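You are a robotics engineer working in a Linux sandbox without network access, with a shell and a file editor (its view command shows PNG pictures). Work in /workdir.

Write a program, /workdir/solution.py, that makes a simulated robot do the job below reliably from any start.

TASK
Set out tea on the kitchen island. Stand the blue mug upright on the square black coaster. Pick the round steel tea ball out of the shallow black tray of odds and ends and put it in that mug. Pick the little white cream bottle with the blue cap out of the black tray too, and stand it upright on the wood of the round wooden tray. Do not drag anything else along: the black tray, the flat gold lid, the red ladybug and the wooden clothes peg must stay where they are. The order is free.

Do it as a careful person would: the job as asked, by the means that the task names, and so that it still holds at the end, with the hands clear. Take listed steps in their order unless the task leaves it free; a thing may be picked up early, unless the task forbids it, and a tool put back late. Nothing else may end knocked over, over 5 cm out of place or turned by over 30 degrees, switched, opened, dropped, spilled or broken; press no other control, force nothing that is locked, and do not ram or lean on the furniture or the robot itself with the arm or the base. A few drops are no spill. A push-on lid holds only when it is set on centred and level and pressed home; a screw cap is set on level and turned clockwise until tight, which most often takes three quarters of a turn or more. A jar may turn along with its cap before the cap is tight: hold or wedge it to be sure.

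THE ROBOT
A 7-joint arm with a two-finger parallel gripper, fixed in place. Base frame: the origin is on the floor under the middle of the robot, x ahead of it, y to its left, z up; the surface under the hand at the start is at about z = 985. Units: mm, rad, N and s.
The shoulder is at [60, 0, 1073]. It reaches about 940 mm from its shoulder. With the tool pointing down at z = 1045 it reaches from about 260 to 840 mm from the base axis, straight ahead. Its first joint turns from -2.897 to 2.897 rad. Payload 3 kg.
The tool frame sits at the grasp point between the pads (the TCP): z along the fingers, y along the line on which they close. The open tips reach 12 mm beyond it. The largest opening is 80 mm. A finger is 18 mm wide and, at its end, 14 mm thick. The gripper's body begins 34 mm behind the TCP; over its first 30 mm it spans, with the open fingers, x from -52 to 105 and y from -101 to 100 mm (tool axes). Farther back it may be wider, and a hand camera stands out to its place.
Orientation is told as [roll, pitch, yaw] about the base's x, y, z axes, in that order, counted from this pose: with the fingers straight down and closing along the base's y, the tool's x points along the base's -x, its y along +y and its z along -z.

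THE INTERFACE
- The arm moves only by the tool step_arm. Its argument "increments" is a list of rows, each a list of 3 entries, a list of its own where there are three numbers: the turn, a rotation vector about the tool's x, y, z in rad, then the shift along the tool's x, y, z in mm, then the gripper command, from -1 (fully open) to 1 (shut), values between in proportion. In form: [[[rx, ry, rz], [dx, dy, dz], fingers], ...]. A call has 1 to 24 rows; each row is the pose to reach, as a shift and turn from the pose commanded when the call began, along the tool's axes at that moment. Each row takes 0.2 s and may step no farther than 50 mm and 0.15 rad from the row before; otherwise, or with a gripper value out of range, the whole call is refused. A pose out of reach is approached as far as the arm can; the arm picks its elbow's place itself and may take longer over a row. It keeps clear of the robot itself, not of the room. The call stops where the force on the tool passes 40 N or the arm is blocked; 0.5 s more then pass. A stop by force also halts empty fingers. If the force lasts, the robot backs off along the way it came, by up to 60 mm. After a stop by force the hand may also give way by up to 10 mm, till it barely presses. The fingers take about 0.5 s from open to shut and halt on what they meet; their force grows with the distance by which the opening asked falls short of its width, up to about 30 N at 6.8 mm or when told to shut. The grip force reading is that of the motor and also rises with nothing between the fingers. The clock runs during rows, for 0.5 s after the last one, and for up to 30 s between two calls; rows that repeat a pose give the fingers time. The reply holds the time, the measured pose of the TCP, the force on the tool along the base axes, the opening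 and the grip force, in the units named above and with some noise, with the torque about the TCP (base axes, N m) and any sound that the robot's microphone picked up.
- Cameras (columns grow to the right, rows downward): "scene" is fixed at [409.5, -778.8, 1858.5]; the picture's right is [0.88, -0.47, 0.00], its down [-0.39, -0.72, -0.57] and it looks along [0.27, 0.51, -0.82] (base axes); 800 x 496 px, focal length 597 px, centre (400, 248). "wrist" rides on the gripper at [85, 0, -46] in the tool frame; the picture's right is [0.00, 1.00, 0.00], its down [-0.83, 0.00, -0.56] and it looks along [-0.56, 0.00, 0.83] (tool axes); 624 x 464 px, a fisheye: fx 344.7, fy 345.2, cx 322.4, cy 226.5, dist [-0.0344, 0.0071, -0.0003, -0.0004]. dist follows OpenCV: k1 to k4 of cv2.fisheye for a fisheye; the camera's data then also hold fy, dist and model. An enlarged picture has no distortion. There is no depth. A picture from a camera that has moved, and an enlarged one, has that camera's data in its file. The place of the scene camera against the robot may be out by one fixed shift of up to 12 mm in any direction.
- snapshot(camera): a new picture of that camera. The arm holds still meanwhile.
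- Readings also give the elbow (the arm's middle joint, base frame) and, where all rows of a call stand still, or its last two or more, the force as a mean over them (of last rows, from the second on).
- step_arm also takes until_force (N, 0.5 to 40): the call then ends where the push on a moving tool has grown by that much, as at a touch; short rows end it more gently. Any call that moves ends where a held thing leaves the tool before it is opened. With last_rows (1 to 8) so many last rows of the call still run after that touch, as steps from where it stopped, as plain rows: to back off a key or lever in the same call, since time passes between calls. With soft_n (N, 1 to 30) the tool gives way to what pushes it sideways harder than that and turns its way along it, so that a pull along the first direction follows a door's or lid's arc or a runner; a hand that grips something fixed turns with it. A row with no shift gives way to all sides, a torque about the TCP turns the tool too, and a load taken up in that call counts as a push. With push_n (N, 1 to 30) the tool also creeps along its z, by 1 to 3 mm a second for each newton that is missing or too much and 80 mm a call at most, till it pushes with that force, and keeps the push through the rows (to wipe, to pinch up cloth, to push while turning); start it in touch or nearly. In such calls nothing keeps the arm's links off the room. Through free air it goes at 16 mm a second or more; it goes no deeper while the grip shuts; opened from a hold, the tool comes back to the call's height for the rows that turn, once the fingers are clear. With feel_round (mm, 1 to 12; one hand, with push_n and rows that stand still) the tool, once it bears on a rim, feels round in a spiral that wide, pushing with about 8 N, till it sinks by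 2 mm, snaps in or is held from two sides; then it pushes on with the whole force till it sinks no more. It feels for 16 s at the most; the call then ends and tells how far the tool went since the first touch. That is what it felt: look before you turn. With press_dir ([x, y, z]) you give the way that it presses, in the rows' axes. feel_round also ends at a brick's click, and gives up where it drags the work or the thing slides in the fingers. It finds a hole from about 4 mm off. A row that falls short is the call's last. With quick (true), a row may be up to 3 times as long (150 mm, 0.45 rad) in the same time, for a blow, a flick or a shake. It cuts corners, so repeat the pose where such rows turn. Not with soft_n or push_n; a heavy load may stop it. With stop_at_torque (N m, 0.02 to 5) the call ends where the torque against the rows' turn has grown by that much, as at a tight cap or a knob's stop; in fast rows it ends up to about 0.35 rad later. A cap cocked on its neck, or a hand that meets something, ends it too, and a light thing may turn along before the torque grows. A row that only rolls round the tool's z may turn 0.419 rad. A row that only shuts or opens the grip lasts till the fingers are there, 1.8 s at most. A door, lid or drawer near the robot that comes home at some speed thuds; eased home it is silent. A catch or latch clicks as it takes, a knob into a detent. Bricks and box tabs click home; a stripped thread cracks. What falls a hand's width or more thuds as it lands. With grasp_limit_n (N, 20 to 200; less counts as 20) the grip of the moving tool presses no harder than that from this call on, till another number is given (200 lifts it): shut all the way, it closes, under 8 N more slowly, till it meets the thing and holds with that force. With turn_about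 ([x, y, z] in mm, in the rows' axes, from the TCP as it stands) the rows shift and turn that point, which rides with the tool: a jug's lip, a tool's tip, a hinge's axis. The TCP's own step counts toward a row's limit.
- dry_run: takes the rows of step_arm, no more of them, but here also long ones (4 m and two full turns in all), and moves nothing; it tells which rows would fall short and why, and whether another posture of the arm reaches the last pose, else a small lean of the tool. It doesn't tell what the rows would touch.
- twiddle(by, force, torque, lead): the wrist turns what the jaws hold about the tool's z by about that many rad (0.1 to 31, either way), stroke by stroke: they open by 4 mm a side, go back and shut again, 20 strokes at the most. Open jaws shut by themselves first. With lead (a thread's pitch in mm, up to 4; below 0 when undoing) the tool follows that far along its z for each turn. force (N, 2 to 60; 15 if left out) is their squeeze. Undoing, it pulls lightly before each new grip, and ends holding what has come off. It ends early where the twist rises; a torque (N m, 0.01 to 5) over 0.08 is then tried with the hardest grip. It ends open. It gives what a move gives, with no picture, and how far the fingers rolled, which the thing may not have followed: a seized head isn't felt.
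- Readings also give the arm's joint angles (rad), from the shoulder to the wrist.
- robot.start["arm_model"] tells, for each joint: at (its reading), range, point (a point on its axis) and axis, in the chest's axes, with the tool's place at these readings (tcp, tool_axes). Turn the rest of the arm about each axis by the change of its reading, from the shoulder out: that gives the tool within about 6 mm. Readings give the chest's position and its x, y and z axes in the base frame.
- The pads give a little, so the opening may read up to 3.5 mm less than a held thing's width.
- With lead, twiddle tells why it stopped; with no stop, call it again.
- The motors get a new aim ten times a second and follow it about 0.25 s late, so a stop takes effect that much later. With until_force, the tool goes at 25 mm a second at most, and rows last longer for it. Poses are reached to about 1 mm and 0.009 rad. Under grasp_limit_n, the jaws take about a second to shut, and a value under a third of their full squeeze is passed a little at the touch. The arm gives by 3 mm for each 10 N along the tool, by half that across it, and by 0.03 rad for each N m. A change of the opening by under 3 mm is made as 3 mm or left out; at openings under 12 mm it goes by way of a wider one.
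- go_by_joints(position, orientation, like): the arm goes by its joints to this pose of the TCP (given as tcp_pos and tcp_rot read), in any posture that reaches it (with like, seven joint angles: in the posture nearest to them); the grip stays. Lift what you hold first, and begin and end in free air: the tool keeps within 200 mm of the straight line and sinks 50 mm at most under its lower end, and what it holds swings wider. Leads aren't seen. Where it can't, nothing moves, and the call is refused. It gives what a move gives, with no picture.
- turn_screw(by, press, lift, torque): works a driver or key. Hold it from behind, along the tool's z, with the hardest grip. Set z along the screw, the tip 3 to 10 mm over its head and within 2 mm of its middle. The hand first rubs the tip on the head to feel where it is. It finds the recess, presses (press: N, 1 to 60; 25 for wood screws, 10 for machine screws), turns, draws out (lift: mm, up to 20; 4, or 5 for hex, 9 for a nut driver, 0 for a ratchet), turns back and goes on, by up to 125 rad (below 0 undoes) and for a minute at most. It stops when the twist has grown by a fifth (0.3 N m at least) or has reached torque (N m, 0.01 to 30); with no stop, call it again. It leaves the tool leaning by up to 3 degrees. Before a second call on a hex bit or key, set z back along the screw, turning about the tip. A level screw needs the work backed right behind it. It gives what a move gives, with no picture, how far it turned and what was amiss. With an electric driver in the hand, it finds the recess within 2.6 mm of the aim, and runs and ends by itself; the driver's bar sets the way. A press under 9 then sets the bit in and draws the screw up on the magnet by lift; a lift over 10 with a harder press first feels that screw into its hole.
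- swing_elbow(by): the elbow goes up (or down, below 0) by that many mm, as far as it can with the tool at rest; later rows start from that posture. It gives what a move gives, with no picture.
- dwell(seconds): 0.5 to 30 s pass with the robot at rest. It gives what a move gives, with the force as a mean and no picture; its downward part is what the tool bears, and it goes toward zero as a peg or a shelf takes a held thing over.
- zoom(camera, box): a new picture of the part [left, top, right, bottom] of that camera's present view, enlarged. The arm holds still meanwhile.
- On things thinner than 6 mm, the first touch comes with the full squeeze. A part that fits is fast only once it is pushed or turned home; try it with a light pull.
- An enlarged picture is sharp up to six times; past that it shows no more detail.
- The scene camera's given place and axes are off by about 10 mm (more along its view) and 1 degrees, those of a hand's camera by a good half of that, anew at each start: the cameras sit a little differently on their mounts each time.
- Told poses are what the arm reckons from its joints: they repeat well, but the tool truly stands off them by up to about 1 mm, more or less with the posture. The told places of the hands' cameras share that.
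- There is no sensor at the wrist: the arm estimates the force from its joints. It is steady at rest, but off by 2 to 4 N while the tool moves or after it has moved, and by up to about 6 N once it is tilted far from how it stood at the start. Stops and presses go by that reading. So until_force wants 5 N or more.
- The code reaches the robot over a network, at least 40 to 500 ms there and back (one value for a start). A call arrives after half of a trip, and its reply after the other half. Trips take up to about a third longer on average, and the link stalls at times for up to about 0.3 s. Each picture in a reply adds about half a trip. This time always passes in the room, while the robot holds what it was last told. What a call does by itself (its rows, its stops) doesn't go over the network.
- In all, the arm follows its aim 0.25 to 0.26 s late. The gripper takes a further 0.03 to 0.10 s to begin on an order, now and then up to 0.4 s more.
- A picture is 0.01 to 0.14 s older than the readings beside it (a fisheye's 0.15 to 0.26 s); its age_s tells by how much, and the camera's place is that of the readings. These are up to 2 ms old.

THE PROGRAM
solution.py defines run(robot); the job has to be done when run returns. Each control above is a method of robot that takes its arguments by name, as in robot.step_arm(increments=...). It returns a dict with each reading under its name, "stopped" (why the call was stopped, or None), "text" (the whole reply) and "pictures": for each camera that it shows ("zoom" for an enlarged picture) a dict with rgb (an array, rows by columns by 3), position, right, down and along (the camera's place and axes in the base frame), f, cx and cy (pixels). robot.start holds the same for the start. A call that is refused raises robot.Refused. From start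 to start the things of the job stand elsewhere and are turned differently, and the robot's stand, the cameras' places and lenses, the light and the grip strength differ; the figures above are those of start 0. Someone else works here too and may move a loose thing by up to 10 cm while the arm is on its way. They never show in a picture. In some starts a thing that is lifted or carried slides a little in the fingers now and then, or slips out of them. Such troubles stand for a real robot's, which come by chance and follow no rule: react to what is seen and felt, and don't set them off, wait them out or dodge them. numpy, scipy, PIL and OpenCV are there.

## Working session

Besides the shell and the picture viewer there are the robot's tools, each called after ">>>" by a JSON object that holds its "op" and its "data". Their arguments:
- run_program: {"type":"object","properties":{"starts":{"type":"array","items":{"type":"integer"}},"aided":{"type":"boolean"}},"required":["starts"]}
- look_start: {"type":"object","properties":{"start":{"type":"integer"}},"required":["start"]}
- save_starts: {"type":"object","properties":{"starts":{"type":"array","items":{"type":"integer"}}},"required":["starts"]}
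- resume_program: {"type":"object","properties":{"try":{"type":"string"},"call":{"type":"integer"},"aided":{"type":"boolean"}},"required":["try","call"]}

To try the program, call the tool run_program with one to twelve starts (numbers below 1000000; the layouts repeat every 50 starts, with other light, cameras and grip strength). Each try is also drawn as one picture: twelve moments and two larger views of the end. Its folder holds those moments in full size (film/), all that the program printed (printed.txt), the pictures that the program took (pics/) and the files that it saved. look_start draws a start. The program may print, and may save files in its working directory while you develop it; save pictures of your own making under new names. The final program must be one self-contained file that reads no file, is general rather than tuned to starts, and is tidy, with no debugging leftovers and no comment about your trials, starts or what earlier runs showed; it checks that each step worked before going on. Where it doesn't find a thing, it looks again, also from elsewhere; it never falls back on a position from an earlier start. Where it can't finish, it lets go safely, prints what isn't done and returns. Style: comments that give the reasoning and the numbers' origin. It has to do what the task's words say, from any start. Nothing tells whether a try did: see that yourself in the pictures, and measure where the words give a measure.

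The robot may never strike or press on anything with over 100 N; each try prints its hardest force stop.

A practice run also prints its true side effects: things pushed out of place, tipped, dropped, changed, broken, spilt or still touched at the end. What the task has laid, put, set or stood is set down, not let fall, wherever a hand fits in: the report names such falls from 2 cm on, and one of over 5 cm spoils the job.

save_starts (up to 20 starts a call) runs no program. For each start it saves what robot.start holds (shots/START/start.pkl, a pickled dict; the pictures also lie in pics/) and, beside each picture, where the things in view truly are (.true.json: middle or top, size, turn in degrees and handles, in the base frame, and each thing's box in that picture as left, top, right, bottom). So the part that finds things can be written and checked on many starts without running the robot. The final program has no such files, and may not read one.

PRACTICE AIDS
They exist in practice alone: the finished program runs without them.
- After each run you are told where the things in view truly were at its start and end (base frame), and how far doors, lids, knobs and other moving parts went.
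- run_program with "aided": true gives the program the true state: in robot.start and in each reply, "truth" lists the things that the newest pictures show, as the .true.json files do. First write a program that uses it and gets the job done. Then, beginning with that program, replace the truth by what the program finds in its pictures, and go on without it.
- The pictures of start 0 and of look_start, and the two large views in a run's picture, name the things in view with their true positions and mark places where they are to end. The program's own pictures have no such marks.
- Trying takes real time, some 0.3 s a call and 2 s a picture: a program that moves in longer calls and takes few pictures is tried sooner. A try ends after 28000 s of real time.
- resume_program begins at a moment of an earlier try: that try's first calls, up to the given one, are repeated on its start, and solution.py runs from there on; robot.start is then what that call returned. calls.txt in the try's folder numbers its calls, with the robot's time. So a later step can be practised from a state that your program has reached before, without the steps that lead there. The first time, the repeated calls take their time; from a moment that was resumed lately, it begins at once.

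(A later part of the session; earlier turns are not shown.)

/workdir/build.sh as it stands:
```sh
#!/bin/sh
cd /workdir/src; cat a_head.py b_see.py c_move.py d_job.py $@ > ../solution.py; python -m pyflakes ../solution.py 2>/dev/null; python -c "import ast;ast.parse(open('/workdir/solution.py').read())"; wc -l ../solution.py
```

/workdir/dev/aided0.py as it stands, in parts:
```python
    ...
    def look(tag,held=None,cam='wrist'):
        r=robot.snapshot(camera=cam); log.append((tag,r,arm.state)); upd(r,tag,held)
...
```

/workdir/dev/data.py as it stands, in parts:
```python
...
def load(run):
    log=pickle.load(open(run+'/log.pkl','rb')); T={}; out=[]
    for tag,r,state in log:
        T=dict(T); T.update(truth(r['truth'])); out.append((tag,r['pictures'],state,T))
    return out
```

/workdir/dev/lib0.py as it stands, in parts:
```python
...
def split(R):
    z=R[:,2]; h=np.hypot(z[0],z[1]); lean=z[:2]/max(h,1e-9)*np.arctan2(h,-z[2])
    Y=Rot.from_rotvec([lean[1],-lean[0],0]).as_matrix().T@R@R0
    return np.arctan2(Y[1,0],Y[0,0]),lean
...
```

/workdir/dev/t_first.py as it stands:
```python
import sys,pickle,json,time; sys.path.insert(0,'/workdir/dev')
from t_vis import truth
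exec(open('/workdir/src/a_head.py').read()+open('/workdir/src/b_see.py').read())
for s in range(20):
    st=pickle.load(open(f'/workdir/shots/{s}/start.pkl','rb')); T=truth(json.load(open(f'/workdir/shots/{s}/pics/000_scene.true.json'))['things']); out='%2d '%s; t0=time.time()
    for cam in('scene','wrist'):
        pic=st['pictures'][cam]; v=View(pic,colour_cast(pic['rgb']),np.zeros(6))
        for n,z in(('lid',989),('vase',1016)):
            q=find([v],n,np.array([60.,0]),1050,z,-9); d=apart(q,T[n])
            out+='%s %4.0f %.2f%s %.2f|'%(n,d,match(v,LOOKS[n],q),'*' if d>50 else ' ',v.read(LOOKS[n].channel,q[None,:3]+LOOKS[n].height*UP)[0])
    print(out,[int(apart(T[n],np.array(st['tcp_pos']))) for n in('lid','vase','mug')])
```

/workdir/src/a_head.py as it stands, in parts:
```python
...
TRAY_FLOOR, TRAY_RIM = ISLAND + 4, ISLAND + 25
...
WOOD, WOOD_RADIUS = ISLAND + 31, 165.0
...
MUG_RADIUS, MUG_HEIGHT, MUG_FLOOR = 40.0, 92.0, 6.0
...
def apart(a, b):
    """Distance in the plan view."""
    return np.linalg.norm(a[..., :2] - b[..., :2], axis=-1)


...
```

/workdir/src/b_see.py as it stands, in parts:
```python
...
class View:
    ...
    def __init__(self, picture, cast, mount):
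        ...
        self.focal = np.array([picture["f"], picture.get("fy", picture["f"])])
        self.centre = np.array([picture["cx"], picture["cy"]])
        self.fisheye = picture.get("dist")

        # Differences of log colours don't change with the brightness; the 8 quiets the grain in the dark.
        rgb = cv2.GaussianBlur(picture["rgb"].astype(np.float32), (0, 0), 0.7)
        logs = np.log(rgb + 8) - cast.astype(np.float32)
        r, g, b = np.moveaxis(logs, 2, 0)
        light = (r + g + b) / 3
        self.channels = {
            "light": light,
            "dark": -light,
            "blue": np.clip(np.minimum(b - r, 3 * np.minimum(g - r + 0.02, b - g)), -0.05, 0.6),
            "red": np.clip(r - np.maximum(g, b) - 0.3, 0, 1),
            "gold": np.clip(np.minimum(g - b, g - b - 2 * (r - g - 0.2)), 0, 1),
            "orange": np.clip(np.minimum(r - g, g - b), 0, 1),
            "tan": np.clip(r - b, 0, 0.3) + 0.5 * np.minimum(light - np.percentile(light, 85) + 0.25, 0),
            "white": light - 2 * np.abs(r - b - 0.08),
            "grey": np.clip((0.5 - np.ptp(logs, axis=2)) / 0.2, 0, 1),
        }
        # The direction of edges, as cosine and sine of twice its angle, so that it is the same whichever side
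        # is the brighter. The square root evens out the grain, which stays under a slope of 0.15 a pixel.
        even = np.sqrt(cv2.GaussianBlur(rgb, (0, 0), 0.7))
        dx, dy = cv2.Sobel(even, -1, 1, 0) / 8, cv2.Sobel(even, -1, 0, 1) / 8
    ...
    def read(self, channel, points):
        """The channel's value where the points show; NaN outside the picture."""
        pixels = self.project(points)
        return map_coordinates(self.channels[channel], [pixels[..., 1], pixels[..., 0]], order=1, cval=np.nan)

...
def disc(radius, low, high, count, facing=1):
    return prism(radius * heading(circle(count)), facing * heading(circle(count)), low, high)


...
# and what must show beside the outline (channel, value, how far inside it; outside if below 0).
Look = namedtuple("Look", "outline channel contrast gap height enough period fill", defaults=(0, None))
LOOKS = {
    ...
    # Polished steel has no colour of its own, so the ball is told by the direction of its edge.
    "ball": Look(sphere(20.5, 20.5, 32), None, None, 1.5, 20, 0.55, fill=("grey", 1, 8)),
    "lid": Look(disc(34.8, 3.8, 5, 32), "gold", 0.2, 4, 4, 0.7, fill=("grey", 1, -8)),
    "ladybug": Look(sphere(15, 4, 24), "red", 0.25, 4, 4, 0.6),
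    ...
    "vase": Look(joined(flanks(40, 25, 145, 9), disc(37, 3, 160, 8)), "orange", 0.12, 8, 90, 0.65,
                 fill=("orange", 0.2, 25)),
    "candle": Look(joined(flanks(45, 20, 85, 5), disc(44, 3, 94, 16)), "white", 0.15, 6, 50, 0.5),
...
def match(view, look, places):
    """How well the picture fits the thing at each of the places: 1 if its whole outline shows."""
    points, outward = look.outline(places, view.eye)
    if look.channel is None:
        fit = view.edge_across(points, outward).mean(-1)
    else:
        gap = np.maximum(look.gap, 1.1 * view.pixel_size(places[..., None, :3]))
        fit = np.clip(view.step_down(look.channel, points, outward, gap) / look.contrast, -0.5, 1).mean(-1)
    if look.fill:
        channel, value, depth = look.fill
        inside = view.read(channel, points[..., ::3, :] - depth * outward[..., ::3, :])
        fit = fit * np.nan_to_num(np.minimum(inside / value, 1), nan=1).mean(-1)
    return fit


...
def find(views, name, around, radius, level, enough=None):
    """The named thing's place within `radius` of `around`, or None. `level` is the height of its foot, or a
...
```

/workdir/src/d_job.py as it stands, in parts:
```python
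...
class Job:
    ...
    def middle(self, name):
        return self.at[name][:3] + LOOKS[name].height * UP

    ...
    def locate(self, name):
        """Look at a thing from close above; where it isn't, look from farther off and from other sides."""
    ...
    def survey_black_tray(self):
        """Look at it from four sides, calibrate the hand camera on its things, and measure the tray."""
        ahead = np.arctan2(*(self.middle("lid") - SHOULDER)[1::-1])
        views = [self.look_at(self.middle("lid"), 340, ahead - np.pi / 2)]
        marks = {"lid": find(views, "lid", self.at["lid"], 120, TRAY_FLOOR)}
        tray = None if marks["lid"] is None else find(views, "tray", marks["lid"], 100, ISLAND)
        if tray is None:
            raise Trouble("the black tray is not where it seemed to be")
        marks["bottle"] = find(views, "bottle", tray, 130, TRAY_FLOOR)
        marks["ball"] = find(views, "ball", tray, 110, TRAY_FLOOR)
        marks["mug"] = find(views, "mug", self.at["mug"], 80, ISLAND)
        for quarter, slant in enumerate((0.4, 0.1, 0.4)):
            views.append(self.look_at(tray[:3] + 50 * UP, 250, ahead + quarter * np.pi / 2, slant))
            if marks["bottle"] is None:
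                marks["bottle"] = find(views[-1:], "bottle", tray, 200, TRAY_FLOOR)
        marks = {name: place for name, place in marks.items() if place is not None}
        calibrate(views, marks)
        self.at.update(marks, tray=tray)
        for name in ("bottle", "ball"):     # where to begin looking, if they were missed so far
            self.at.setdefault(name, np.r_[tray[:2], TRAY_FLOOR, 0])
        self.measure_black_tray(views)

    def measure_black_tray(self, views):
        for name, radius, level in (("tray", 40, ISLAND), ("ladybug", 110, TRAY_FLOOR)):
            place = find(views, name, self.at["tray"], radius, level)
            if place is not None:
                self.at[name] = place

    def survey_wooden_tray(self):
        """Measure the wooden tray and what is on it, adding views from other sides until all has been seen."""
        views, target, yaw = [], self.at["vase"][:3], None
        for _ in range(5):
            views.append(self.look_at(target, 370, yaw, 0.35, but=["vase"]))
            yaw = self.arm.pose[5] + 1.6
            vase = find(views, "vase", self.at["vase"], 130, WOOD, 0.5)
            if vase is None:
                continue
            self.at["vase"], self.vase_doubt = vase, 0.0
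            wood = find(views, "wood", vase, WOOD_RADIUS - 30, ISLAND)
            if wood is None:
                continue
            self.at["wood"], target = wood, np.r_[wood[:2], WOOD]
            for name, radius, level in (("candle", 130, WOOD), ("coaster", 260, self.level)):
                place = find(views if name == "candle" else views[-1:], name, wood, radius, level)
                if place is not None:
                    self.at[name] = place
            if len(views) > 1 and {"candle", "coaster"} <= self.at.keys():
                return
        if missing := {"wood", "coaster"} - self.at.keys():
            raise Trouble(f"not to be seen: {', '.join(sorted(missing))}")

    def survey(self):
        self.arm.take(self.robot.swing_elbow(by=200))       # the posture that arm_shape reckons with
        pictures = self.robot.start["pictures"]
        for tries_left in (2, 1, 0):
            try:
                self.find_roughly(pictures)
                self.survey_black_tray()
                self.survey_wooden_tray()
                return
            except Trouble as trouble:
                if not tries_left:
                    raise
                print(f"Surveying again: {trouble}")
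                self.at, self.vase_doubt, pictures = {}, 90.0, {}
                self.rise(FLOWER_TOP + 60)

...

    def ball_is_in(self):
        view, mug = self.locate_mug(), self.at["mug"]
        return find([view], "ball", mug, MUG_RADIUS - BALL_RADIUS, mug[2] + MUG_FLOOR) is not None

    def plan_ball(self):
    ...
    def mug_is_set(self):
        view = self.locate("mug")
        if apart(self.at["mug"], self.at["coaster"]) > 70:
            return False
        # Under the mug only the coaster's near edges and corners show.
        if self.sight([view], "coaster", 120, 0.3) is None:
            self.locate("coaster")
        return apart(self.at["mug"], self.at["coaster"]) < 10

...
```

View /workdir/dev/m1.png

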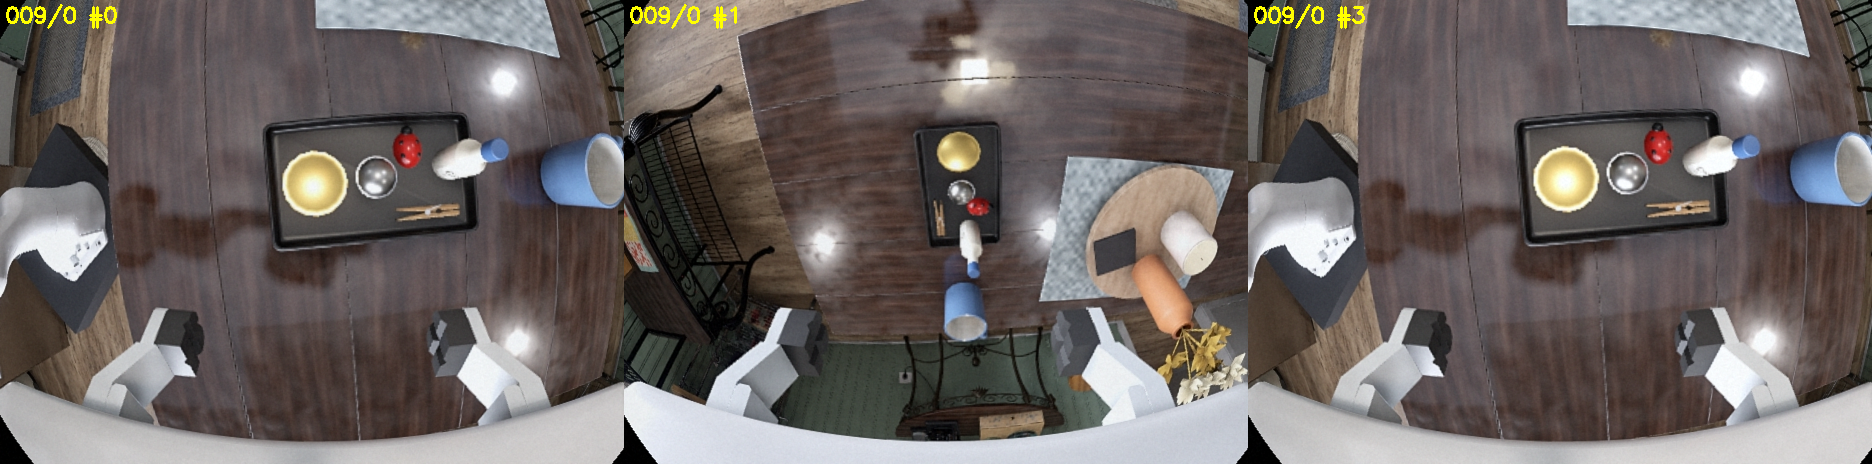

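```bash
cd /workdir/src; python - <<'E'
s=open('b_see.py').read()
s=s.replace('''        light = (r + g + b) / 3
''','''        light = (r + g + b) / 3
        gold = np.clip(np.minimum(g - b, g - b - 2 * (r - g - 0.2)), 0, 1)
''').replace('''            "gold": np.clip(np.minimum(g - b, g - b - 2 * (r - g - 0.2)), 0, 1),
''','''            "gold": gold,
            "gold or glare": gold + 0.4 * light,
''')
s=s.replace('''"lid": Look(disc(34.8, 3.8, 5, 32), "gold", 0.2, 4, 4, 0.7, fill=("grey", 1, -8)),''','''"flange": Look(disc(21.7, 21.7, 21.7, 24), "light", 0.45, 1.5, 20, 0.65, fills=[("grey", 1, 8)]),
    "lid": Look(disc(34.8, 3.8, 5, 32), "gold or glare", 0.25, 4, 4, 0.65, fills=[("gold", 0.15, 12), ("grey", 1, -8)]),''')
s=s.replace('fill=("grey", 1, 8)','fills=[("grey", 1, 8)]').replace('fill=("orange", 0.2, 25)','fills=[("orange", 0.2, 25)]').replace('period fill", defaults=(0, None)','period fills", defaults=(0, ())')
s=s.replace('''    if look.fill:
        channel, value, depth = look.fill
''','''    for channel, value, depth in look.fills:
''')
open('b_see.py','w').write(s)
s=open('d_job.py').read()
s=s.replace('''marks["ball"] = find(views, "ball", tray, 110, TRAY_FLOOR)''','''marks["flange"] = find(views, "flange", tray, 110, TRAY_FLOOR)''')
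s=s.replace('''        self.at.update(marks, tray=tray)
        for name in ("bottle", "ball"):     # where to begin looking, if they were missed so far
            self.at.setdefault(name, np.r_[tray[:2], TRAY_FLOOR, 0])
''','''        middle = np.r_[tray[:2], TRAY_FLOOR, 0]     # where to begin looking for what was missed so far
        self.at.update(tray=tray, bottle=marks.get("bottle", middle), ball=marks.get("flange", middle.copy()))
''')
open('d_job.py','w').write(s)
E
cd ../dev; python t_first.py | cut -c1-100; /workdir/build.sh z_dev.py
```

```text
 0 lid   10 0.94  2.51|vase   11 0.87  0.22|lid    5 1.00  2.54|vase   33 1.00  0.26| [42, 509, 353]
 1 lid   33 0.95  2.47|vase   29 0.94  0.35|lid    9 1.00  2.52|vase    7 0.90  0.34| [270, 384, 673
 2 lid   14 1.00  2.46|vase   22 0.96  0.27|lid   19 1.00  2.38|vase    9 0.86  0.28| [321, 217, 343
 3 lid    6 1.00  2.48|vase    9 0.99  0.32|lid  779 0.57* 1.87|vase 1425 0.56* 0.28| [152, 583, 410
 4 lid    4 1.00  2.49|vase    5 0.96  0.25|lid    6 0.91  2.51|vase    2 0.46  0.12| [117, 404, 481
 5 lid   37 1.00  2.46|vase   36 0.92  0.27|lid    8 1.00  2.48|vase    2 0.50  0.28| [281, 434, 650
 6 lid   30 1.00  2.46|vase   24 0.66  0.32|lid  673 0.61* 1.95|vase 1306 0.34* 0.24| [153, 514, 217
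 7 lid   12 1.00  2.55|vase   14 0.99  0.32|lid  766 0.71* 1.90|vase    2 0.65  0.29| [152, 411, 146
 8 lid   22 1.00  2.45|vase   17 0.91  0.38|lid    5 1.00  2.42|vase   12 0.69  0.36| [365, 448, 595
 9 lid   11 0.91  2.48|vase   16 0.91  0.35|lid    6 0.96  2.43|vase 1151 0.57* 0.26| [106, 384, 492
10 lid   12 0.92  2.52|vase   10 1.00  0.30|lid    3 0.95  2.41|vase 1290 0.52* 0.29| [254, 718, 571
11 lid   35 1.00  2.43|vase   20 0.90  0.37|lid    2 0.97  2.56|vase    6 0.69  0.25| [73, 447, 355]
12 lid   12 1.00  2.53|vase   20 0.94  0.36|lid    5 0.88  2.51|vase    6 0.98  0.35| [127, 348, 413
13 lid    3 1.00  2.48|vase   15 1.00  0.23|lid    2 1.00  2.26|vase   89 0.53* 0.29| [478, 296, 635
14 lid    8 1.00  2.47|vase   84 0.77* 0.23|lid    2 0.91  2.33|vase    9 0.73  0.32| [106, 467, 400
15 lid   17 0.81  2.51|vase   17 0.90  0.32|lid    3 0.77  2.55|vase  474 0.00* 0.00| [96, 416, 303]
16 lid    9 0.77  2.44|vase   21 0.93  0.36|lid   13 0.80  2.53|vase  632 0.22* nan| [368, 548, 129]
17 lid   24 1.00  2.56|vase   32 0.98  0.30|lid    0 0.99  2.22|vase    2 0.79  0.24| [72, 492, 406]
18 lid   25 1.00  2.45|vase   22 0.90  0.38|lid    6 1.00  2.42|vase    8 0.92  0.29| [51, 456, 430]
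19 lid   19 0.78  2.44|vase   27 0.90  0.28|lid   15 1.00  2.54|vase   12 0.97  0.28| [99, 378, 456]
1121 ../solution.py
```

>>> {"op": "run_program", "data": {"starts": [0,12], "aided": true}}

```text
start 0: the program ran to its end; ended at 210 s after 79 calls; force stops 0; side effects: none; picture: runs/010_start0/film.png
truly, at the start (base frame, mm): mug middle [651.0, -605.0, 1031.0], turned -11.0 degrees; slate coaster middle [771.0, -309.0, 1020.0], turned -29.0 degrees; tea ball middle [458.0, -415.0, 1009.0], turned -45.0 degrees; miniature bottle middle [523.0, -466.0, 1051.0], turned -45.0 degrees; wooden turntable tray middle [834.0, -224.0, 1002.0], turned -49.0 degrees; canning lid middle [414.0, -371.0, 990.0], turned -45.0 degrees; ladybug magnet middle [506.0, -423.0, 998.0], turned -45.0 degrees; clothes peg middle [468.0, -482.0, 994.0], turned -45.0 degrees; black drip tray middle [458.0, -415.0, 997.0], turned -45.0 degrees
truly, at the end (base frame, mm): mug middle [770.0, -293.0, 1070.0], turned 88.0 degrees; slate coaster middle [771.0, -308.0, 1020.0], turned -29.0 degrees; tea ball middle [768.0, -323.0, 1048.0], turned -69.0 degrees; miniature bottle middle [715.0, -175.0, 1078.0], turned 125.0 degrees; wooden turntable tray middle [834.0, -224.0, 1002.0], turned -49.0 degrees; canning lid middle [414.0, -371.0, 990.0], turned -45.0 degrees; ladybug magnet middle [506.0, -423.0, 998.0], turned -45.0 degrees; clothes peg middle [468.0, -482.0, 994.0], turned -45.0 degrees; black drip tray middle [458.0, -415.0, 997.0], turned -45.0 degrees; dried flower bunch middle [876.0, -280.0, 1182.0], turned -49.0 degrees; jar candle middle [844.0, -175.0, 1063.0], turned -49.0 degrees; orange vase middle [876.0, -280.0, 1107.0],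 turned -49.0 degrees; woven place mat middle [825.0, -245.0, 986.0], turned -49.0 degrees

start 12: the program ran to its end; ended at 255 s after 97 calls; force stops 0; side effects: none; picture: runs/010_start12/film.png
truly, at the start (base frame, mm): mug middle [837.0, -302.0, 1031.0], turned 17.0 degrees; slate coaster middle [596.0, 138.0, 1020.0], turned 16.0 degrees; tea ball middle [450.0, -158.0, 1009.0], turned 0.0 degrees; miniature bottle middle [533.0, -148.0, 1051.0], turned 0.0 degrees; wooden turntable tray middle [581.0, 243.0, 1002.0], turned -4.0 degrees; canning lid middle [388.0, -158.0, 990.0], turned 0.0 degrees; ladybug magnet middle [490.0, -130.0, 998.0], turned 0.0 degrees; clothes peg middle [505.0, -198.0, 994.0], turned 0.0 degrees; black drip tray middle [450.0, -158.0, 997.0], turned 0.0 degrees; dried flower bunch middle [651.0, 233.0, 1182.0], turned -4.0 degrees
truly, at the end (base frame, mm): mug middle [585.0, 150.0, 1070.0], turned 128.0 degrees; slate coaster middle [596.0, 138.0, 1020.0], turned 16.0 degrees; tea ball middle [597.0, 145.0, 1050.0], turned 51.0 degrees; miniature bottle middle [459.0, 202.0, 1078.0], turned -120.0 degrees; wooden turntable tray middle [581.0, 243.0, 1002.0], turned -4.0 degrees; canning lid middle [388.0, -158.0, 990.0], turned 0.0 degrees; ladybug magnet middle [490.0, -130.0, 998.0], turned 0.0 degrees; clothes peg middle [505.0, -198.0, 994.0], turned 0.0 degrees; black drip tray middle [450.0, -158.0, 997.0], turned 0.0 degrees; dried flower bunch middle [651.0, 233.0, 1182.0], turned -4.0 degrees; jar candle middle [554.0, 285.0, 1063.0], turned -4.0 degrees; orange vase middle [651.0, 233.0, 1107.0], turned -4.0 degrees; woven place mat middle [590.0, 222.0, 986.0], turned -4.0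 degrees
```

```bash
cd /workdir; cat runs/010_start0/out.txt | cut -c1-130
```

```text
    find lid 0.94 err [3.5 9.7 0. ] 
    find lid 1.00 err [-0.9 -4.8  0. ] 
    find vase 0.87 [ 884. -273. 1016.] 
    find vase 1.00 [ 845. -289. 1016.] 
    find mug 1.00 err [8.5 4.6 0. ] 
    find mug 0.60 err [-7.8  8.5  0. ] NO
#0 look_at<survey_black_tray<survey [ 366. -416. 1250.] [  -0.   30. -140.] t 15.9
    find lid 1.00 err [-1.   4.5  0. ] 
    find tray 0.73 err [1.1 2.6 0. ] 
    find bottle 1.00 err [-7.2  9.7  0. ] 
    find flange 0.92 [ 456. -409.  989.] 
    find mug 0.47 err [-10.8  16.9   0. ] NO
#1 look_at<survey_black_tray<survey [ 464. -419. 1227.] [  0.   0. -50.] t 22.7
#2 look_at<survey_black_tray<survey [ 490. -386. 1222.] [-0. 10. 40.] t 27.7
#3 look_at<survey_black_tray<survey [ 454. -407. 1228.] [  0.   0. 130.] t 32.8
    find tray 0.62 err [-0.9 -0.8  0. ] 
    find ladybug 0.78 err [1.8 2.  0. ] 
#4 look_at<survey_wooden_tray<survey [ 715. -213. 1404.] [  0.  30. 150.] t 38.8
    find vase 0.63 err [-2.  -3.1  0. ] 
    find wood 0.77 err [ 0.2 -0.1 -3. ] 
    find candle 1.00 err [-0.5 -1.1  0. ] 
    find coaster 1.00 err [-0.2 -0.1  0. ] 
#5 look_at<survey_wooden_tray<survey [ 714. -180. 1295.] [  0.  30. 160.] t 43.3
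    find vase 0.54 err [-22.   18.9   0. ] 
    find wood 0.79 err [ 0.1 -0.2 -3. ] 
    find candle 1.00 err [-0.5 -1.1  0. ] 
    find coaster 1.00 err [-1.  0.  0.] 
#6 look_at<locate<locate_mug [ 605. -553. 1203.] [  0.  30. 130.] t 49.1
    find mug 1.00 err [ 0.6 -0.3  0. ] 
    handle -1.0
#7 look_at<locate<bottle_is_set [ 486. -423. 1232.] [  0.  30. 130.] t 52.1
    find bottle 1.00 err [ 0.1 -0.5  0. ] 
#8 confirm<set_bottle<achieve [ 522. -466. 1153.] [  0.   0. 130.] t 56.4
    find bottle 1.00 err [ 1. -1.  0.] 
    arm [523.2, -466.1, 1103.4] w 17.4 F [-2.0, 0.2, 2.5] 
    arm [713.6, -174.4, 1130.6] w 17.4 F [-1.0, -0.8, 3.1] stopped in row 10: the force on the tool changed by as much 
    arm [713.6, -174.9, 1130.6] w 17.4 F [-1.4, 0.2, 2.3] stopped in row 4: the force on the tool changed by as much a
    arm [714.1, -174.0, 1130.7] w 45.6 F [-0.7, 0.4, 2.0] 
   ~ bottle [192. 291.  27.] z 1016.0 tilt 0
#9 look_at<locate<bottle_is_set [ 714. -116. 1259.] [-0. 30. 90.] t 91.9
    find bottle 1.00 err [-0.1 -1.1  0. ] 
#10 look_at<locate<locate_mug [ 622. -545. 1206.] [  0.  30. 100.] t 96.8
    find mug 1.00 err [ 1.  -0.5  0. ] 
    handle -1.0
    find ball 0.37 err [ 184.  -176.5    2. ] NO
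#11 look_at<locate<put_ball_in [ 447. -358. 1137.] [  0.  30. 100.] t 100.1
    find ball 0.94 err [-1.3  0.   0. ] 
    find tray 0.75 err [-1.3 -0.1  0. ] 
    find ladybug 0.82 err [1.5 2.2 0. ] 
#12 confirm<put_ball_in<achieve [ 456. -415. 1071.] [ -0.   0. 130.] t 104.3
    find ball 0.80 err [-1.3  0.2  0. ] 
    arm [456.9, -415.1, 1016.2] w 40.3 F [-0.6, -1.0, 2.1] 
   ~ ball [ 175. -187.  109.] z 1098.0 tilt 25
#13 put_ball_in<achieve<run [ 629. -600. 1124.] [  0. -25. -20.] t 122.1
    find mug 1.00 err [ 0.8 -0.7  0. ] 
    arm [630.0, -600.5, 1075.4] w 40.3 F [0.4, -2.2, 2.9] stopped in row 20: the force on the tool changed by as much 
    arm [629.6, -600.2, 1075.3] w 40.3 F [-0.2, -1.0, 1.5] stopped in row 4: the force on the tool changed by as much a
    arm [629.6, -600.9, 1076.9] w 42.2 F [-1.1, -0.6, 0.6] 
    arm [629.7, -601.0, 1076.9] w 25.6 F [-1.8, -1.6, 0.9] 
   ~ ball [ -11.    4. -109.] z 989.0 tilt 63
#14 look_at<locate<locate_mug [ 622. -545. 1205.] [  0.  30. 100.] t 146.8
    find mug 1.00 err [ 1.  -0.8  0. ] 
    handle 0.0
    find ball 0.59 err [-1.6  1.4  2. ] 
#15 look_at<locate<mug_is_set [ 623. -545. 1204.] [  0.  30. 100.] t 149.1
    find mug 1.00 err [ 1.  -1.1  0. ] 
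#16 look_at<locate<set_mug [ 677. -254. 1210.] [  0.  30. 150.] t 152.9
    find coaster 0.99 err [-1.5  0.1  0. ] 
#17 look_at<locate<locate_mug [ 595. -558. 1203.] [ -0.  30. 130.] t 156.9
    find mug 1.00 err [ 1.  -0.8  0. ] 
    handle 0.0
#18 confirm<set_mug<achieve [ 598. -580. 1123.] [   0.  -40. -100.] t 171.4
    find mug 1.00 err [ 1.6 -1.6  0. ] 
    arm [596.3, -593.7, 1069.3] w 6.3 F [-0.8, -2.0, 4.8] 
    arm [767.8, -347.4, 1108.2] w 6.3 F [-2.0, 0.7, -0.5] stopped in row 10: the force on the tool changed by as much 
    arm [768.0, -347.6, 1107.9] w 6.3 F [-2.1, 0.1, -1.7] stopped in row 5: the force on the tool changed by as much a
    arm [768.0, -347.1, 1107.6] w 26.5 F [-1.8, 0.2, -0.5] 
   ~ mug [137. 288.  39.] z 1024.0 tilt 0
   ~ ball [146. 275.  39.] z 1028.0 tilt 63
#19 look_at<locate<mug_is_set [ 676. -255. 1301.] [  0.  30. 150.] t 206.0
    find mug 1.00 err [-0.6  0.6  0. ] 
    find coaster 0.44 err [-0.6 -1.4  0. ] 
#20 look_at<locate<bottle_is_set [ 665. -147. 1259.] [  0.  30. 150.] t 209.2
    find bottle 1.00 err [-0.3 -0.9  0. ] 
Tea is set out.
cpu 21 mount [ 2.5800e+00  5.2580e+00 -1.6945e+01  0.0000e+00 -4.0000e-03 -2.0000e-03]
```

```bash
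cd /workdir/src; python - <<'E'
s=open('d_job.py').read()
s=s.replace('''        self.measure_black_tray(views)

''','''        self.measure_black_tray(views)
        return views

''')
s=s.replace('''    def survey_wooden_tray(self):
        """Measure the wooden tray and what is on it, adding views from other sides until all has been seen."""''','''    def survey_wooden_tray(self, side_views):
        """Measure the wooden tray and what is on it, adding views from other sides until all has been seen.

        From above, the flowers hide much of the vase; the views of the black tray show it from the side.
        """''')
s=s.replace('''vase = find(views, "vase", self.at["vase"], 130, WOOD, 0.5)''','''vase = find(views + side_views, "vase", self.at["vase"], 130, WOOD, 0.4)''')
s=s.replace('''                self.survey_black_tray()
                self.survey_wooden_tray()
''','''                self.survey_wooden_tray(self.survey_black_tray())
''')
s=s.replace('''    def ball_is_in(self):
''','''    def ball_is_in(self):
        if apart(self.at["ball"], self.at["mug"]) > 2 * MUG_RADIUS:
            return False
''')
s=s.replace('''        view = self.locate("mug")
        if apart(self.at["mug"], self.at["coaster"]) > 70:
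            return False
''','''        if apart(self.at["mug"], self.at["coaster"]) > 70:
            return False
        view = self.locate("mug")
''')
open('d_job.py','w').write(s)
E
/workdir/build.sh z_dev.py
cat > /workdir/dev/summ.py <<'E'
import sys,glob,re,pickle,numpy as np
for d in sorted(glob.glob(f'/workdir/runs/{sys.argv[1]}_start*'),key=lambda s:int(s.split('start')[-1])):
    t=open(d+'/out.txt').read().split('\n'); log=pickle.load(open(d+'/log.pkl','rb')); T=log[-1][2]; at=log[-1][5]
    out=d.split('/')[-1]+' pics %d'%len(log)
    if 'mug' in T and 'coaster' in T: out+=' mug %.1f tilt %d z %d | ball %.0f z %d | bottle r %.0f z %d tilt %d |'%(np.hypot(*(T['mug']-T['coaster'])[:2]),T['mug'][4],T['mug'][2],np.hypot(*(T['ball']-T['mug'])[:2]),T['ball'][2]-T['mug'][2],np.hypot(*(T['bottle']-T['wood'])[:2]),T['bottle'][2],T['bottle'][4])
    for n in('vase','candle'):
        if n in T and n in at: out+=' %s %.0f'%(n,np.hypot(*(T[n][:2]-at[n][:2])))
    print(out,[l for l in t if l.startswith(('Tea','Not'))])
    for l in t:
        if l.startswith(('Try','Surv','Stop','Trace')) or 'Error' in l or 'left the' in l: print('      ',l[:150])
E
```

```text
1126 ../solution.py
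```

>>> {"op": "run_program", "data": {"starts": [1,3,5,7,9,10,14,15,16,17,18,19], "aided": true}}

```text
start 1: the program ran to its end; ended at 190 s after 75 calls; force stops 0; side effects: none; picture: runs/011_start1/film.png
truly, at the start (base frame, mm): mug middle [896.0, 25.0, 1031.0], turned 149.0 degrees; slate coaster middle [646.0, 417.0, 1020.0], turned 16.0 degrees; tea ball middle [500.0, 121.0, 1009.0], turned 0.0 degrees; miniature bottle middle [583.0, 131.0, 1051.0], turned 0.0 degrees; wooden turntable tray middle [631.0, 522.0, 1002.0], turned -4.0 degrees; canning lid middle [438.0, 121.0, 990.0], turned 0.0 degrees; ladybug magnet middle [540.0, 149.0, 998.0], turned 0.0 degrees; clothes peg middle [555.0, 81.0, 994.0], turned 0.0 degrees; black drip tray middle [500.0, 121.0, 997.0], turned 0.0 degrees; dried flower bunch middle [701.0, 512.0, 1182.0], turned -4.0 degrees; jar candle middle [604.0, 564.0, 1063.0], turned -4.0 degrees; orange vase middle [701.0, 512.0, 1107.0], turned -4.0 degrees
truly, at the end (base frame, mm): mug middle [630.0, 412.0, 1070.0], turned -171.0 degrees; slate coaster middle [646.0, 418.0, 1020.0], turned 16.0 degrees; tea ball middle [637.0, 415.0, 1048.0], turned -73.0 degrees; miniature bottle middle [512.0, 491.0, 1078.0], turned -11.0 degrees; wooden turntable tray middle [631.0, 522.0, 1002.0], turned -4.0 degrees; canning lid middle [438.0, 121.0, 990.0], turned 0.0 degrees; ladybug magnet middle [540.0, 149.0, 998.0], turned 0.0 degrees; clothes peg middle [555.0, 81.0, 994.0], turned 0.0 degrees; black drip tray middle [500.0, 121.0, 997.0], turned 0.0 degrees; dried flower bunch middle [701.0, 512.0, 1182.0], turned -4.0 degrees; jar candle middle [604.0, 564.0, 1063.0], turned -4.0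 degrees; orange vase middle [701.0, 512.0, 1107.0], turned -4.0 degrees; woven place mat middle [640.0, 501.0, 986.0], turned -4.0 degrees

start 3: the program ran to its end; ended at 132 s after 45 calls; force stops 0; side effects: none; picture: runs/011_start3/film.png
truly, at the start (base frame, mm): mug middle [420.0, 663.0, 1031.0], turned -115.0 degrees; slate coaster middle [124.0, 719.0, 1020.0], turned 61.0 degrees; tea ball middle [230.0, 407.0, 1009.0], turned 45.0 degrees; miniature bottle middle [282.0, 472.0, 1051.0], turned 45.0 degrees; wooden turntable tray middle [40.0, 783.0, 1002.0], turned 41.0 degrees; canning lid middle [186.0, 363.0, 990.0], turned 45.0 degrees; ladybug magnet middle [238.0, 455.0, 998.0], turned 45.0 degrees; clothes peg middle [297.0, 417.0, 994.0], turned 45.0 degrees; black drip tray middle [230.0, 407.0, 997.0], turned 45.0 degrees
truly, at the end (base frame, mm): mug middle [420.0, 663.0, 1031.0], turned -115.0 degrees; slate coaster middle [124.0, 719.0, 1020.0], turned 61.0 degrees; tea ball middle [230.0, 407.0, 1009.0], turned 45.0 degrees; miniature bottle middle [282.0, 472.0, 1051.0], turned 45.0 degrees; wooden turntable tray middle [40.0, 783.0, 1002.0], turned 41.0 degrees; canning lid middle [186.0, 363.0, 990.0], turned 45.0 degrees; ladybug magnet middle [238.0, 455.0, 998.0], turned 45.0 degrees; clothes peg middle [297.0, 417.0, 994.0], turned 45.0 degrees; black drip tray middle [230.0, 407.0, 997.0], turned 45.0 degrees; dried flower bunch middle [96.0, 825.0, 1182.0], turned 41.0 degrees

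start 5: the program ran to its end; ended at 50 s after 15 calls; force stops 0; side effects: none; picture: runs/011_start5/film.png
truly, at the start (base frame, mm): mug middle [528.0, 593.0, 1031.0], turned 143.0 degrees; slate coaster middle [120.0, 723.0, 1020.0], turned 61.0 degrees; tea ball middle [226.0, 410.0, 1009.0], turned 45.0 degrees; miniature bottle middle [278.0, 476.0, 1051.0], turned 45.0 degrees; wooden turntable tray middle [36.0, 786.0, 1002.0], turned 41.0 degrees; canning lid middle [183.0, 366.0, 990.0], turned 45.0 degrees; ladybug magnet middle [235.0, 458.0, 998.0], turned 45.0 degrees; clothes peg middle [294.0, 421.0, 994.0], turned 45.0 degrees; black drip tray middle [226.0, 410.0, 997.0], turned 45.0 degrees; jar candle middle [-13.0, 797.0, 1063.0], turned 41.0 degrees; dried flower bunch middle [92.0, 829.0, 1182.0], turned 41.0 degrees
truly, at the end (base frame, mm): mug middle [528.0, 593.0, 1031.0], turned 143.0 degrees; slate coaster middle [120.0, 723.0, 1020.0], turned 61.0 degrees; tea ball middle [226.0, 410.0, 1009.0], turned 45.0 degrees; miniature bottle middle [278.0, 476.0, 1051.0], turned 45.0 degrees; wooden turntable tray middle [36.0, 786.0, 1002.0], turned 41.0 degrees; canning lid middle [183.0, 366.0, 990.0], turned 45.0 degrees; ladybug magnet middle [235.0, 458.0, 998.0], turned 45.0 degrees; clothes peg middle [294.0, 421.0, 994.0], turned 45.0 degrees; black drip tray middle [226.0, 410.0, 997.0], turned 45.0 degrees; dried flower bunch middle [92.0, 829.0, 1182.0], turned 41.0 degrees

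start 7: the program ran to its end; ended at 255 s after 91 calls; force stops 0; side effects: none; picture: runs/011_start7/film.png
truly, at the start (base frame, mm): mug middle [583.0, -229.0, 1031.0], turned -158.0 degrees; slate coaster middle [596.0, 213.0, 1020.0], turned 16.0 degrees; tea ball middle [450.0, -83.0, 1009.0], turned 0.0 degrees; miniature bottle middle [533.0, -73.0, 1051.0], turned 0.0 degrees; wooden turntable tray middle [581.0, 318.0, 1002.0], turned -4.0 degrees; canning lid middle [388.0, -83.0, 990.0], turned 0.0 degrees; ladybug magnet middle [490.0, -55.0, 998.0], turned 0.0 degrees; clothes peg middle [505.0, -123.0, 994.0], turned 0.0 degrees; black drip tray middle [450.0, -83.0, 997.0], turned 0.0 degrees; dried flower bunch middle [651.0, 308.0, 1182.0], turned -4.0 degrees
truly, at the end (base frame, mm): mug middle [579.0, 199.0, 1070.0], turned -136.0 degrees; slate coaster middle [596.0, 213.0, 1020.0], turned 16.0 degrees; tea ball middle [593.0, 212.0, 1050.0], turned 23.0 degrees; miniature bottle middle [462.0, 296.0, 1078.0], turned -60.0 degrees; wooden turntable tray middle [582.0, 318.0, 1002.0], turned -4.0 degrees; canning lid middle [388.0, -83.0, 990.0], turned 0.0 degrees; ladybug magnet middle [490.0, -55.0, 998.0], turned 0.0 degrees; clothes peg middle [505.0, -123.0, 994.0], turned 0.0 degrees; black drip tray middle [450.0, -83.0, 997.0], turned 0.0 degrees; dried flower bunch middle [651.0, 308.0, 1182.0], turned -4.0 degrees; jar candle middle [554.0, 360.0, 1063.0], turned -4.0 degrees; orange vase middle [651.0, 308.0, 1107.0], turned -4.0 degrees; woven place mat middle [590.0, 297.0, 986.0], turned -4.0 degrees
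truly, parts that move: right island drawer slides from 0 (shut) to 360 (open) mm: 0 at the start, 0 to 0 on the way, 0 at the end

start 9: the program ran to its end; ended at 631 s after 220 calls; force stops 0; side effects: none; picture: runs/011_start9/film.png
truly, at the start (base frame, mm): mug middle [741.0, 580.0, 1031.0], turned -11.0 degrees; slate coaster middle [237.0, 554.0, 1020.0], turned -48.0 degrees; tea ball middle [419.0, 288.0, 1009.0], turned 45.0 degrees; miniature bottle middle [471.0, 353.0, 1051.0], turned 45.0 degrees; wooden turntable tray middle [229.0, 664.0, 1002.0], turned 41.0 degrees; canning lid middle [376.0, 244.0, 990.0], turned 45.0 degrees; ladybug magnet middle [428.0, 336.0, 998.0], turned 45.0 degrees; clothes peg middle [487.0, 298.0, 994.0], turned 45.0 degrees; black drip tray middle [419.0, 288.0, 997.0], turned 45.0 degrees; dried flower bunch middle [285.0, 706.0, 1182.0], turned 41.0 degrees
truly, at the end (base frame, mm): mug middle [256.0, 551.0, 1070.0], turned 2.0 degrees; slate coaster middle [237.0, 554.0, 1020.0], turned -48.0 degrees; tea ball middle [236.0, 539.0, 1048.0], turned -17.0 degrees; miniature bottle middle [107.0, 613.0, 1078.0], turned -151.0 degrees; wooden turntable tray middle [229.0, 664.0, 1002.0], turned 41.0 degrees; canning lid middle [376.0, 244.0, 990.0], turned 45.0 degrees; ladybug magnet middle [428.0, 336.0, 998.0], turned 45.0 degrees; clothes peg middle [487.0, 298.0, 994.0], turned 45.0 degrees; black drip tray middle [419.0, 288.0, 997.0], turned 45.0 degrees; jar candle middle [180.0, 675.0, 1063.0], turned 41.0 degrees; dried flower bunch middle [285.0, 706.0, 1182.0], turned 41.0 degrees; orange vase middle [285.0, 706.0, 1107.0], turned 41.0 degrees; woven place mat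 middle [250.0, 655.0, 986.0], turned 41.0 degrees

start 10: the program ran to its end; ended at 181 s after 76 calls; force stops 0; side effects: none; picture: runs/011_start10/film.png
truly, at the start (base frame, mm): mug middle [576.0, 703.0, 1031.0], turned -90.0 degrees; slate coaster middle [337.0, 798.0, 1020.0], turned 61.0 degrees; tea ball middle [443.0, 485.0, 1009.0], turned 45.0 degrees; miniature bottle middle [494.0, 551.0, 1051.0], turned 45.0 degrees; wooden turntable tray middle [252.0, 861.0, 1002.0], turned 41.0 degrees; canning lid middle [399.0, 441.0, 990.0], turned 45.0 degrees; ladybug magnet middle [451.0, 533.0, 998.0], turned 45.0 degrees; clothes peg middle [510.0, 496.0, 994.0], turned 45.0 degrees; black drip tray middle [443.0, 485.0, 997.0], turned 45.0 degrees
truly, at the end (base frame, mm): mug middle [349.0, 790.0, 1070.0], turned -35.0 degrees; slate coaster middle [337.0, 798.0, 1020.0], turned 61.0 degrees; tea ball middle [341.0, 802.0, 1048.0], turned -33.0 degrees; miniature bottle middle [172.0, 761.0, 1078.0], turned -5.0 degrees; wooden turntable tray middle [253.0, 861.0, 1002.0], turned 41.0 degrees; canning lid middle [399.0, 441.0, 990.0], turned 45.0 degrees; ladybug magnet middle [451.0, 533.0, 998.0], turned 45.0 degrees; clothes peg middle [510.0, 496.0, 994.0], turned 45.0 degrees; black drip tray middle [443.0, 485.0, 997.0], turned 45.0 degrees; dried flower bunch middle [309.0, 903.0, 1182.0], turned 41.0 degrees; jar candle middle [204.0, 872.0, 1063.0], turned 41.0 degrees; orange vase middle [309.0, 903.0, 1107.0], turned 41.0 degrees; woven place mat middle [273.0, 853.0, 986.0], turned 41.0 degrees

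start 14: the program ran to its end; ended at 190 s after 85 calls; force stops 0; side effects: none; picture: runs/011_start14/film.png
truly, at the start (base frame, mm): mug middle [503.0, 131.0, 1031.0], turned 122.0 degrees; slate coaster middle [519.0, 525.0, 1020.0], turned -29.0 degrees; tea ball middle [206.0, 419.0, 1009.0], turned -45.0 degrees; miniature bottle middle [272.0, 367.0, 1051.0], turned -45.0 degrees; wooden turntable tray middle [583.0, 609.0, 1002.0], turned -49.0 degrees; canning lid middle [163.0, 462.0, 990.0], turned -45.0 degrees; ladybug magnet middle [255.0, 410.0, 998.0], turned -45.0 degrees; clothes peg middle [217.0, 351.0, 994.0], turned -45.0 degrees; black drip tray middle [206.0, 419.0, 997.0], turned -45.0 degrees
truly, at the end (base frame, mm): mug middle [505.0, 532.0, 1070.0], turned 141.0 degrees; slate coaster middle [519.0, 525.0, 1020.0], turned -29.0 degrees; tea ball middle [518.0, 504.0, 1052.0], turned -6.0 degrees; miniature bottle middle [473.0, 658.0, 1078.0], turned -35.0 degrees; wooden turntable tray middle [583.0, 609.0, 1002.0], turned -49.0 degrees; canning lid middle [163.0, 462.0, 990.0], turned -45.0 degrees; ladybug magnet middle [255.0, 410.0, 998.0], turned -45.0 degrees; clothes peg middle [217.0, 351.0, 994.0], turned -45.0 degrees; black drip tray middle [206.0, 419.0, 997.0], turned -45.0 degrees; dried flower bunch middle [625.0, 553.0, 1182.0], turned -49.0 degrees; jar candle middle [593.0, 658.0, 1063.0], turned -49.0 degrees; orange vase middle [625.0, 553.0, 1107.0], turned -49.0 degrees; woven place mat middle [574.0, 588.0, 986.0], turned -49.0 degrees

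start 15: the program ran to its end; ended at 174 s after 53 calls; force stops 0; side effects: none; picture: runs/011_start15/film.png
truly, at the start (base frame, mm): mug middle [416.0, 563.0, 1031.0], turned -147.0 degrees; slate coaster middle [209.0, 705.0, 1020.0], turned 61.0 degrees; tea ball middle [315.0, 392.0, 1009.0], turned 45.0 degrees; miniature bottle middle [367.0, 457.0, 1051.0], turned 45.0 degrees; wooden turntable tray middle [125.0, 768.0, 1002.0], turned 41.0 degrees; canning lid middle [272.0, 348.0, 990.0], turned 45.0 degrees; ladybug magnet middle [324.0, 440.0, 998.0], turned 45.0 degrees; clothes peg middle [383.0, 402.0, 994.0], turned 45.0 degrees; black drip tray middle [315.0, 392.0, 997.0], turned 45.0 degrees; dried flower bunch middle [181.0, 810.0, 1182.0], turned 41.0 degrees
truly, at the end (base frame, mm): mug middle [416.0, 563.0, 1031.0], turned -147.0 degrees; slate coaster middle [209.0, 705.0, 1020.0], turned 61.0 degrees; tea ball middle [315.0, 392.0, 1009.0], turned 45.0 degrees; miniature bottle middle [367.0, 457.0, 1051.0], turned 45.0 degrees; wooden turntable tray middle [125.0, 768.0, 1002.0], turned 41.0 degrees; canning lid middle [272.0, 348.0, 990.0], turned 45.0 degrees; ladybug magnet middle [324.0, 440.0, 998.0], turned 45.0 degrees; clothes peg middle [383.0, 402.0, 994.0], turned 45.0 degrees; black drip tray middle [315.0, 392.0, 997.0], turned 45.0 degrees; dried flower bunch middle [181.0, 810.0, 1182.0], turned 41.0 degrees; jar candle middle [76.0, 778.0, 1063.0], turned 41.0 degrees

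start 16: the program ran to its end; ended at 570 s after 265 calls; force stops 0; side effects: none; picture: runs/011_start16/film.png
truly, at the start (base frame, mm): mug middle [144.0, 347.0, 1031.0], turned 108.0 degrees; slate coaster middle [610.0, 220.0, 1020.0], turned -119.0 degrees; tea ball middle [504.0, 532.0, 1009.0], turned -135.0 degrees; miniature bottle middle [453.0, 467.0, 1051.0], turned -135.0 degrees; wooden turntable tray middle [695.0, 156.0, 1002.0], turned -139.0 degrees; canning lid middle [548.0, 576.0, 990.0], turned -135.0 degrees; ladybug magnet middle [496.0, 484.0, 998.0], turned -135.0 degrees; clothes peg middle [437.0, 522.0, 994.0], turned -135.0 degrees; black drip tray middle [504.0, 532.0, 997.0], turned -135.0 degrees
truly, at the end (base frame, mm): mug middle [608.0, 239.0, 1070.0], turned 92.0 degrees; slate coaster middle [610.0, 219.0, 1020.0], turned -119.0 degrees; miniature bottle middle [457.0, 470.0, 1052.0], turned -137.0 degrees; wooden turntable tray middle [695.0, 156.0, 1002.0], turned -139.0 degrees; canning lid middle [548.0, 576.0, 990.0], turned -135.0 degrees; ladybug magnet middle [496.0, 484.0, 998.0], turned -135.0 degrees; clothes peg middle [437.0, 522.0, 994.0], turned -135.0 degrees; black drip tray middle [504.0, 532.0, 997.0], turned -135.0 degrees; dried flower bunch middle [638.0, 114.0, 1182.0], turned -139.0 degrees; orange vase middle [638.0, 114.0, 1107.0], turned -139.0 degrees; woven place mat middle [674.0, 165.0, 986.0], turned -139.0 degrees; jar candle middle [743.0, 146.0, 1063.0], turned -139.0 degrees
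truly, parts that move: right island drawer slides from 0 (shut) to 360 (open) mm: 0 at the start, 0 to 0 on the way, 0 at the end

start 17: the program ran to its end; ended at 259 s after 97 calls; force stops 0; side effects: none; picture: runs/011_start17/film.png
truly, at the start (base frame, mm): mug middle [823.0, -161.0, 1031.0], turned 170.0 degrees; slate coaster middle [596.0, 139.0, 1020.0], turned 16.0 degrees; tea ball middle [450.0, -157.0, 1009.0], turned 0.0 degrees; miniature bottle middle [533.0, -147.0, 1051.0], turned 0.0 degrees; wooden turntable tray middle [581.0, 244.0, 1002.0], turned -4.0 degrees; canning lid middle [388.0, -157.0, 990.0], turned 0.0 degrees; ladybug magnet middle [490.0, -129.0, 998.0], turned 0.0 degrees; clothes peg middle [505.0, -197.0, 994.0], turned 0.0 degrees; black drip tray middle [450.0, -157.0, 997.0], turned 0.0 degrees
truly, at the end (base frame, mm): mug middle [579.0, 138.0, 1070.0], turned 179.0 degrees; slate coaster middle [596.0, 139.0, 1020.0], turned 16.0 degrees; tea ball middle [607.0, 141.0, 1050.0], turned -59.0 degrees; miniature bottle middle [462.0, 204.0, 1078.0], turned -120.0 degrees; wooden turntable tray middle [581.0, 244.0, 1002.0], turned -4.0 degrees; canning lid middle [388.0, -157.0, 990.0], turned 0.0 degrees; ladybug magnet middle [490.0, -129.0, 998.0], turned 0.0 degrees; clothes peg middle [505.0, -197.0, 994.0], turned 0.0 degrees; black drip tray middle [450.0, -157.0, 997.0], turned 0.0 degrees; dried flower bunch middle [651.0, 234.0, 1182.0], turned -4.0 degrees; jar candle middle [554.0, 286.0, 1063.0], turned -4.0 degrees; orange vase middle [651.0, 234.0, 1107.0], turned -4.0 degrees; woven place mat middle [590.0, 223.0, 986.0], turned -4.0 degrees

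start 18: the program ran to its end; ended at 258 s after 111 calls; force stops 0; side effects: none; picture: runs/011_start18/film.png
truly, at the start (base frame, mm): mug middle [938.0, -35.0, 1031.0], turned -172.0 degrees; slate coaster middle [685.0, 276.0, 1020.0], turned 16.0 degrees; tea ball middle [539.0, -20.0, 1009.0], turned 0.0 degrees; miniature bottle middle [622.0, -10.0, 1051.0], turned 0.0 degrees; wooden turntable tray middle [670.0, 381.0, 1002.0], turned -4.0 degrees; canning lid middle [477.0, -20.0, 990.0], turned 0.0 degrees; ladybug magnet middle [579.0, 8.0, 998.0], turned 0.0 degrees; clothes peg middle [594.0, -60.0, 994.0], turned 0.0 degrees; black drip tray middle [539.0, -20.0, 997.0], turned 0.0 degrees
truly, at the end (base frame, mm): mug middle [679.0, 258.0, 1070.0], turned -106.0 degrees; slate coaster middle [685.0, 277.0, 1020.0], turned 16.0 degrees; tea ball middle [691.0, 273.0, 1048.0], turned -96.0 degrees; miniature bottle middle [550.0, 351.0, 1078.0], turned -30.0 degrees; wooden turntable tray middle [670.0, 381.0, 1002.0], turned -4.0 degrees; canning lid middle [477.0, -20.0, 990.0], turned 0.0 degrees; ladybug magnet middle [579.0, 8.0, 998.0], turned 0.0 degrees; clothes peg middle [594.0, -60.0, 994.0], turned 0.0 degrees; black drip tray middle [539.0, -20.0, 997.0], turned 0.0 degrees; dried flower bunch middle [740.0, 371.0, 1182.0], turned -4.0 degrees; jar candle middle [643.0, 423.0, 1063.0], turned -4.0 degrees; orange vase middle [740.0, 371.0, 1107.0], turned -4.0 degrees; woven place mat middle [679.0, 360.0, 986.0], turned -4.0 degrees

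start 19: the program ran to its end; ended at 199 s after 74 calls; force stops 0; side effects: none; picture: runs/011_start19/film.png
truly, at the start (base frame, mm): mug middle [884.0, -335.0, 1031.0], turned -125.0 degrees; slate coaster middle [646.0, 33.0, 1020.0], turned 16.0 degrees; tea ball middle [500.0, -263.0, 1009.0], turned 0.0 degrees; miniature bottle middle [583.0, -253.0, 1051.0], turned 0.0 degrees; wooden turntable tray middle [631.0, 138.0, 1002.0], turned -4.0 degrees; canning lid middle [438.0, -263.0, 990.0], turned 0.0 degrees; ladybug magnet middle [540.0, -235.0, 998.0], turned 0.0 degrees; clothes peg middle [555.0, -303.0, 994.0], turned 0.0 degrees; black drip tray middle [500.0, -263.0, 997.0], turned 0.0 degrees; dried flower bunch middle [701.0, 128.0, 1182.0], turned -4.0 degrees; orange vase middle [701.0, 128.0, 1107.0], turned -4.0 degrees
truly, at the end (base frame, mm): mug middle [655.0, 21.0, 1070.0], turned -52.0 degrees; slate coaster middle [646.0, 33.0, 1020.0], turned 16.0 degrees; tea ball middle [637.0, 33.0, 1048.0], turned 142.0 degrees; miniature bottle middle [512.0, 118.0, 1078.0], turned -151.0 degrees; wooden turntable tray middle [632.0, 138.0, 1002.0], turned -4.0 degrees; canning lid middle [438.0, -263.0, 990.0], turned 0.0 degrees; ladybug magnet middle [540.0, -235.0, 998.0], turned 0.0 degrees; clothes peg middle [555.0, -303.0, 994.0], turned 0.0 degrees; black drip tray middle [500.0, -263.0, 997.0], turned 0.0 degrees; dried flower bunch middle [701.0, 128.0, 1182.0], turned -4.0 degrees; jar candle middle [604.0, 180.0, 1063.0], turned -4.0 degrees; orange vase middle [701.0, 128.0, 1107.0], turned -4.0 degrees; woven place mat middle [640.0, 117.0, 986.0], turned -4.0 degrees
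```

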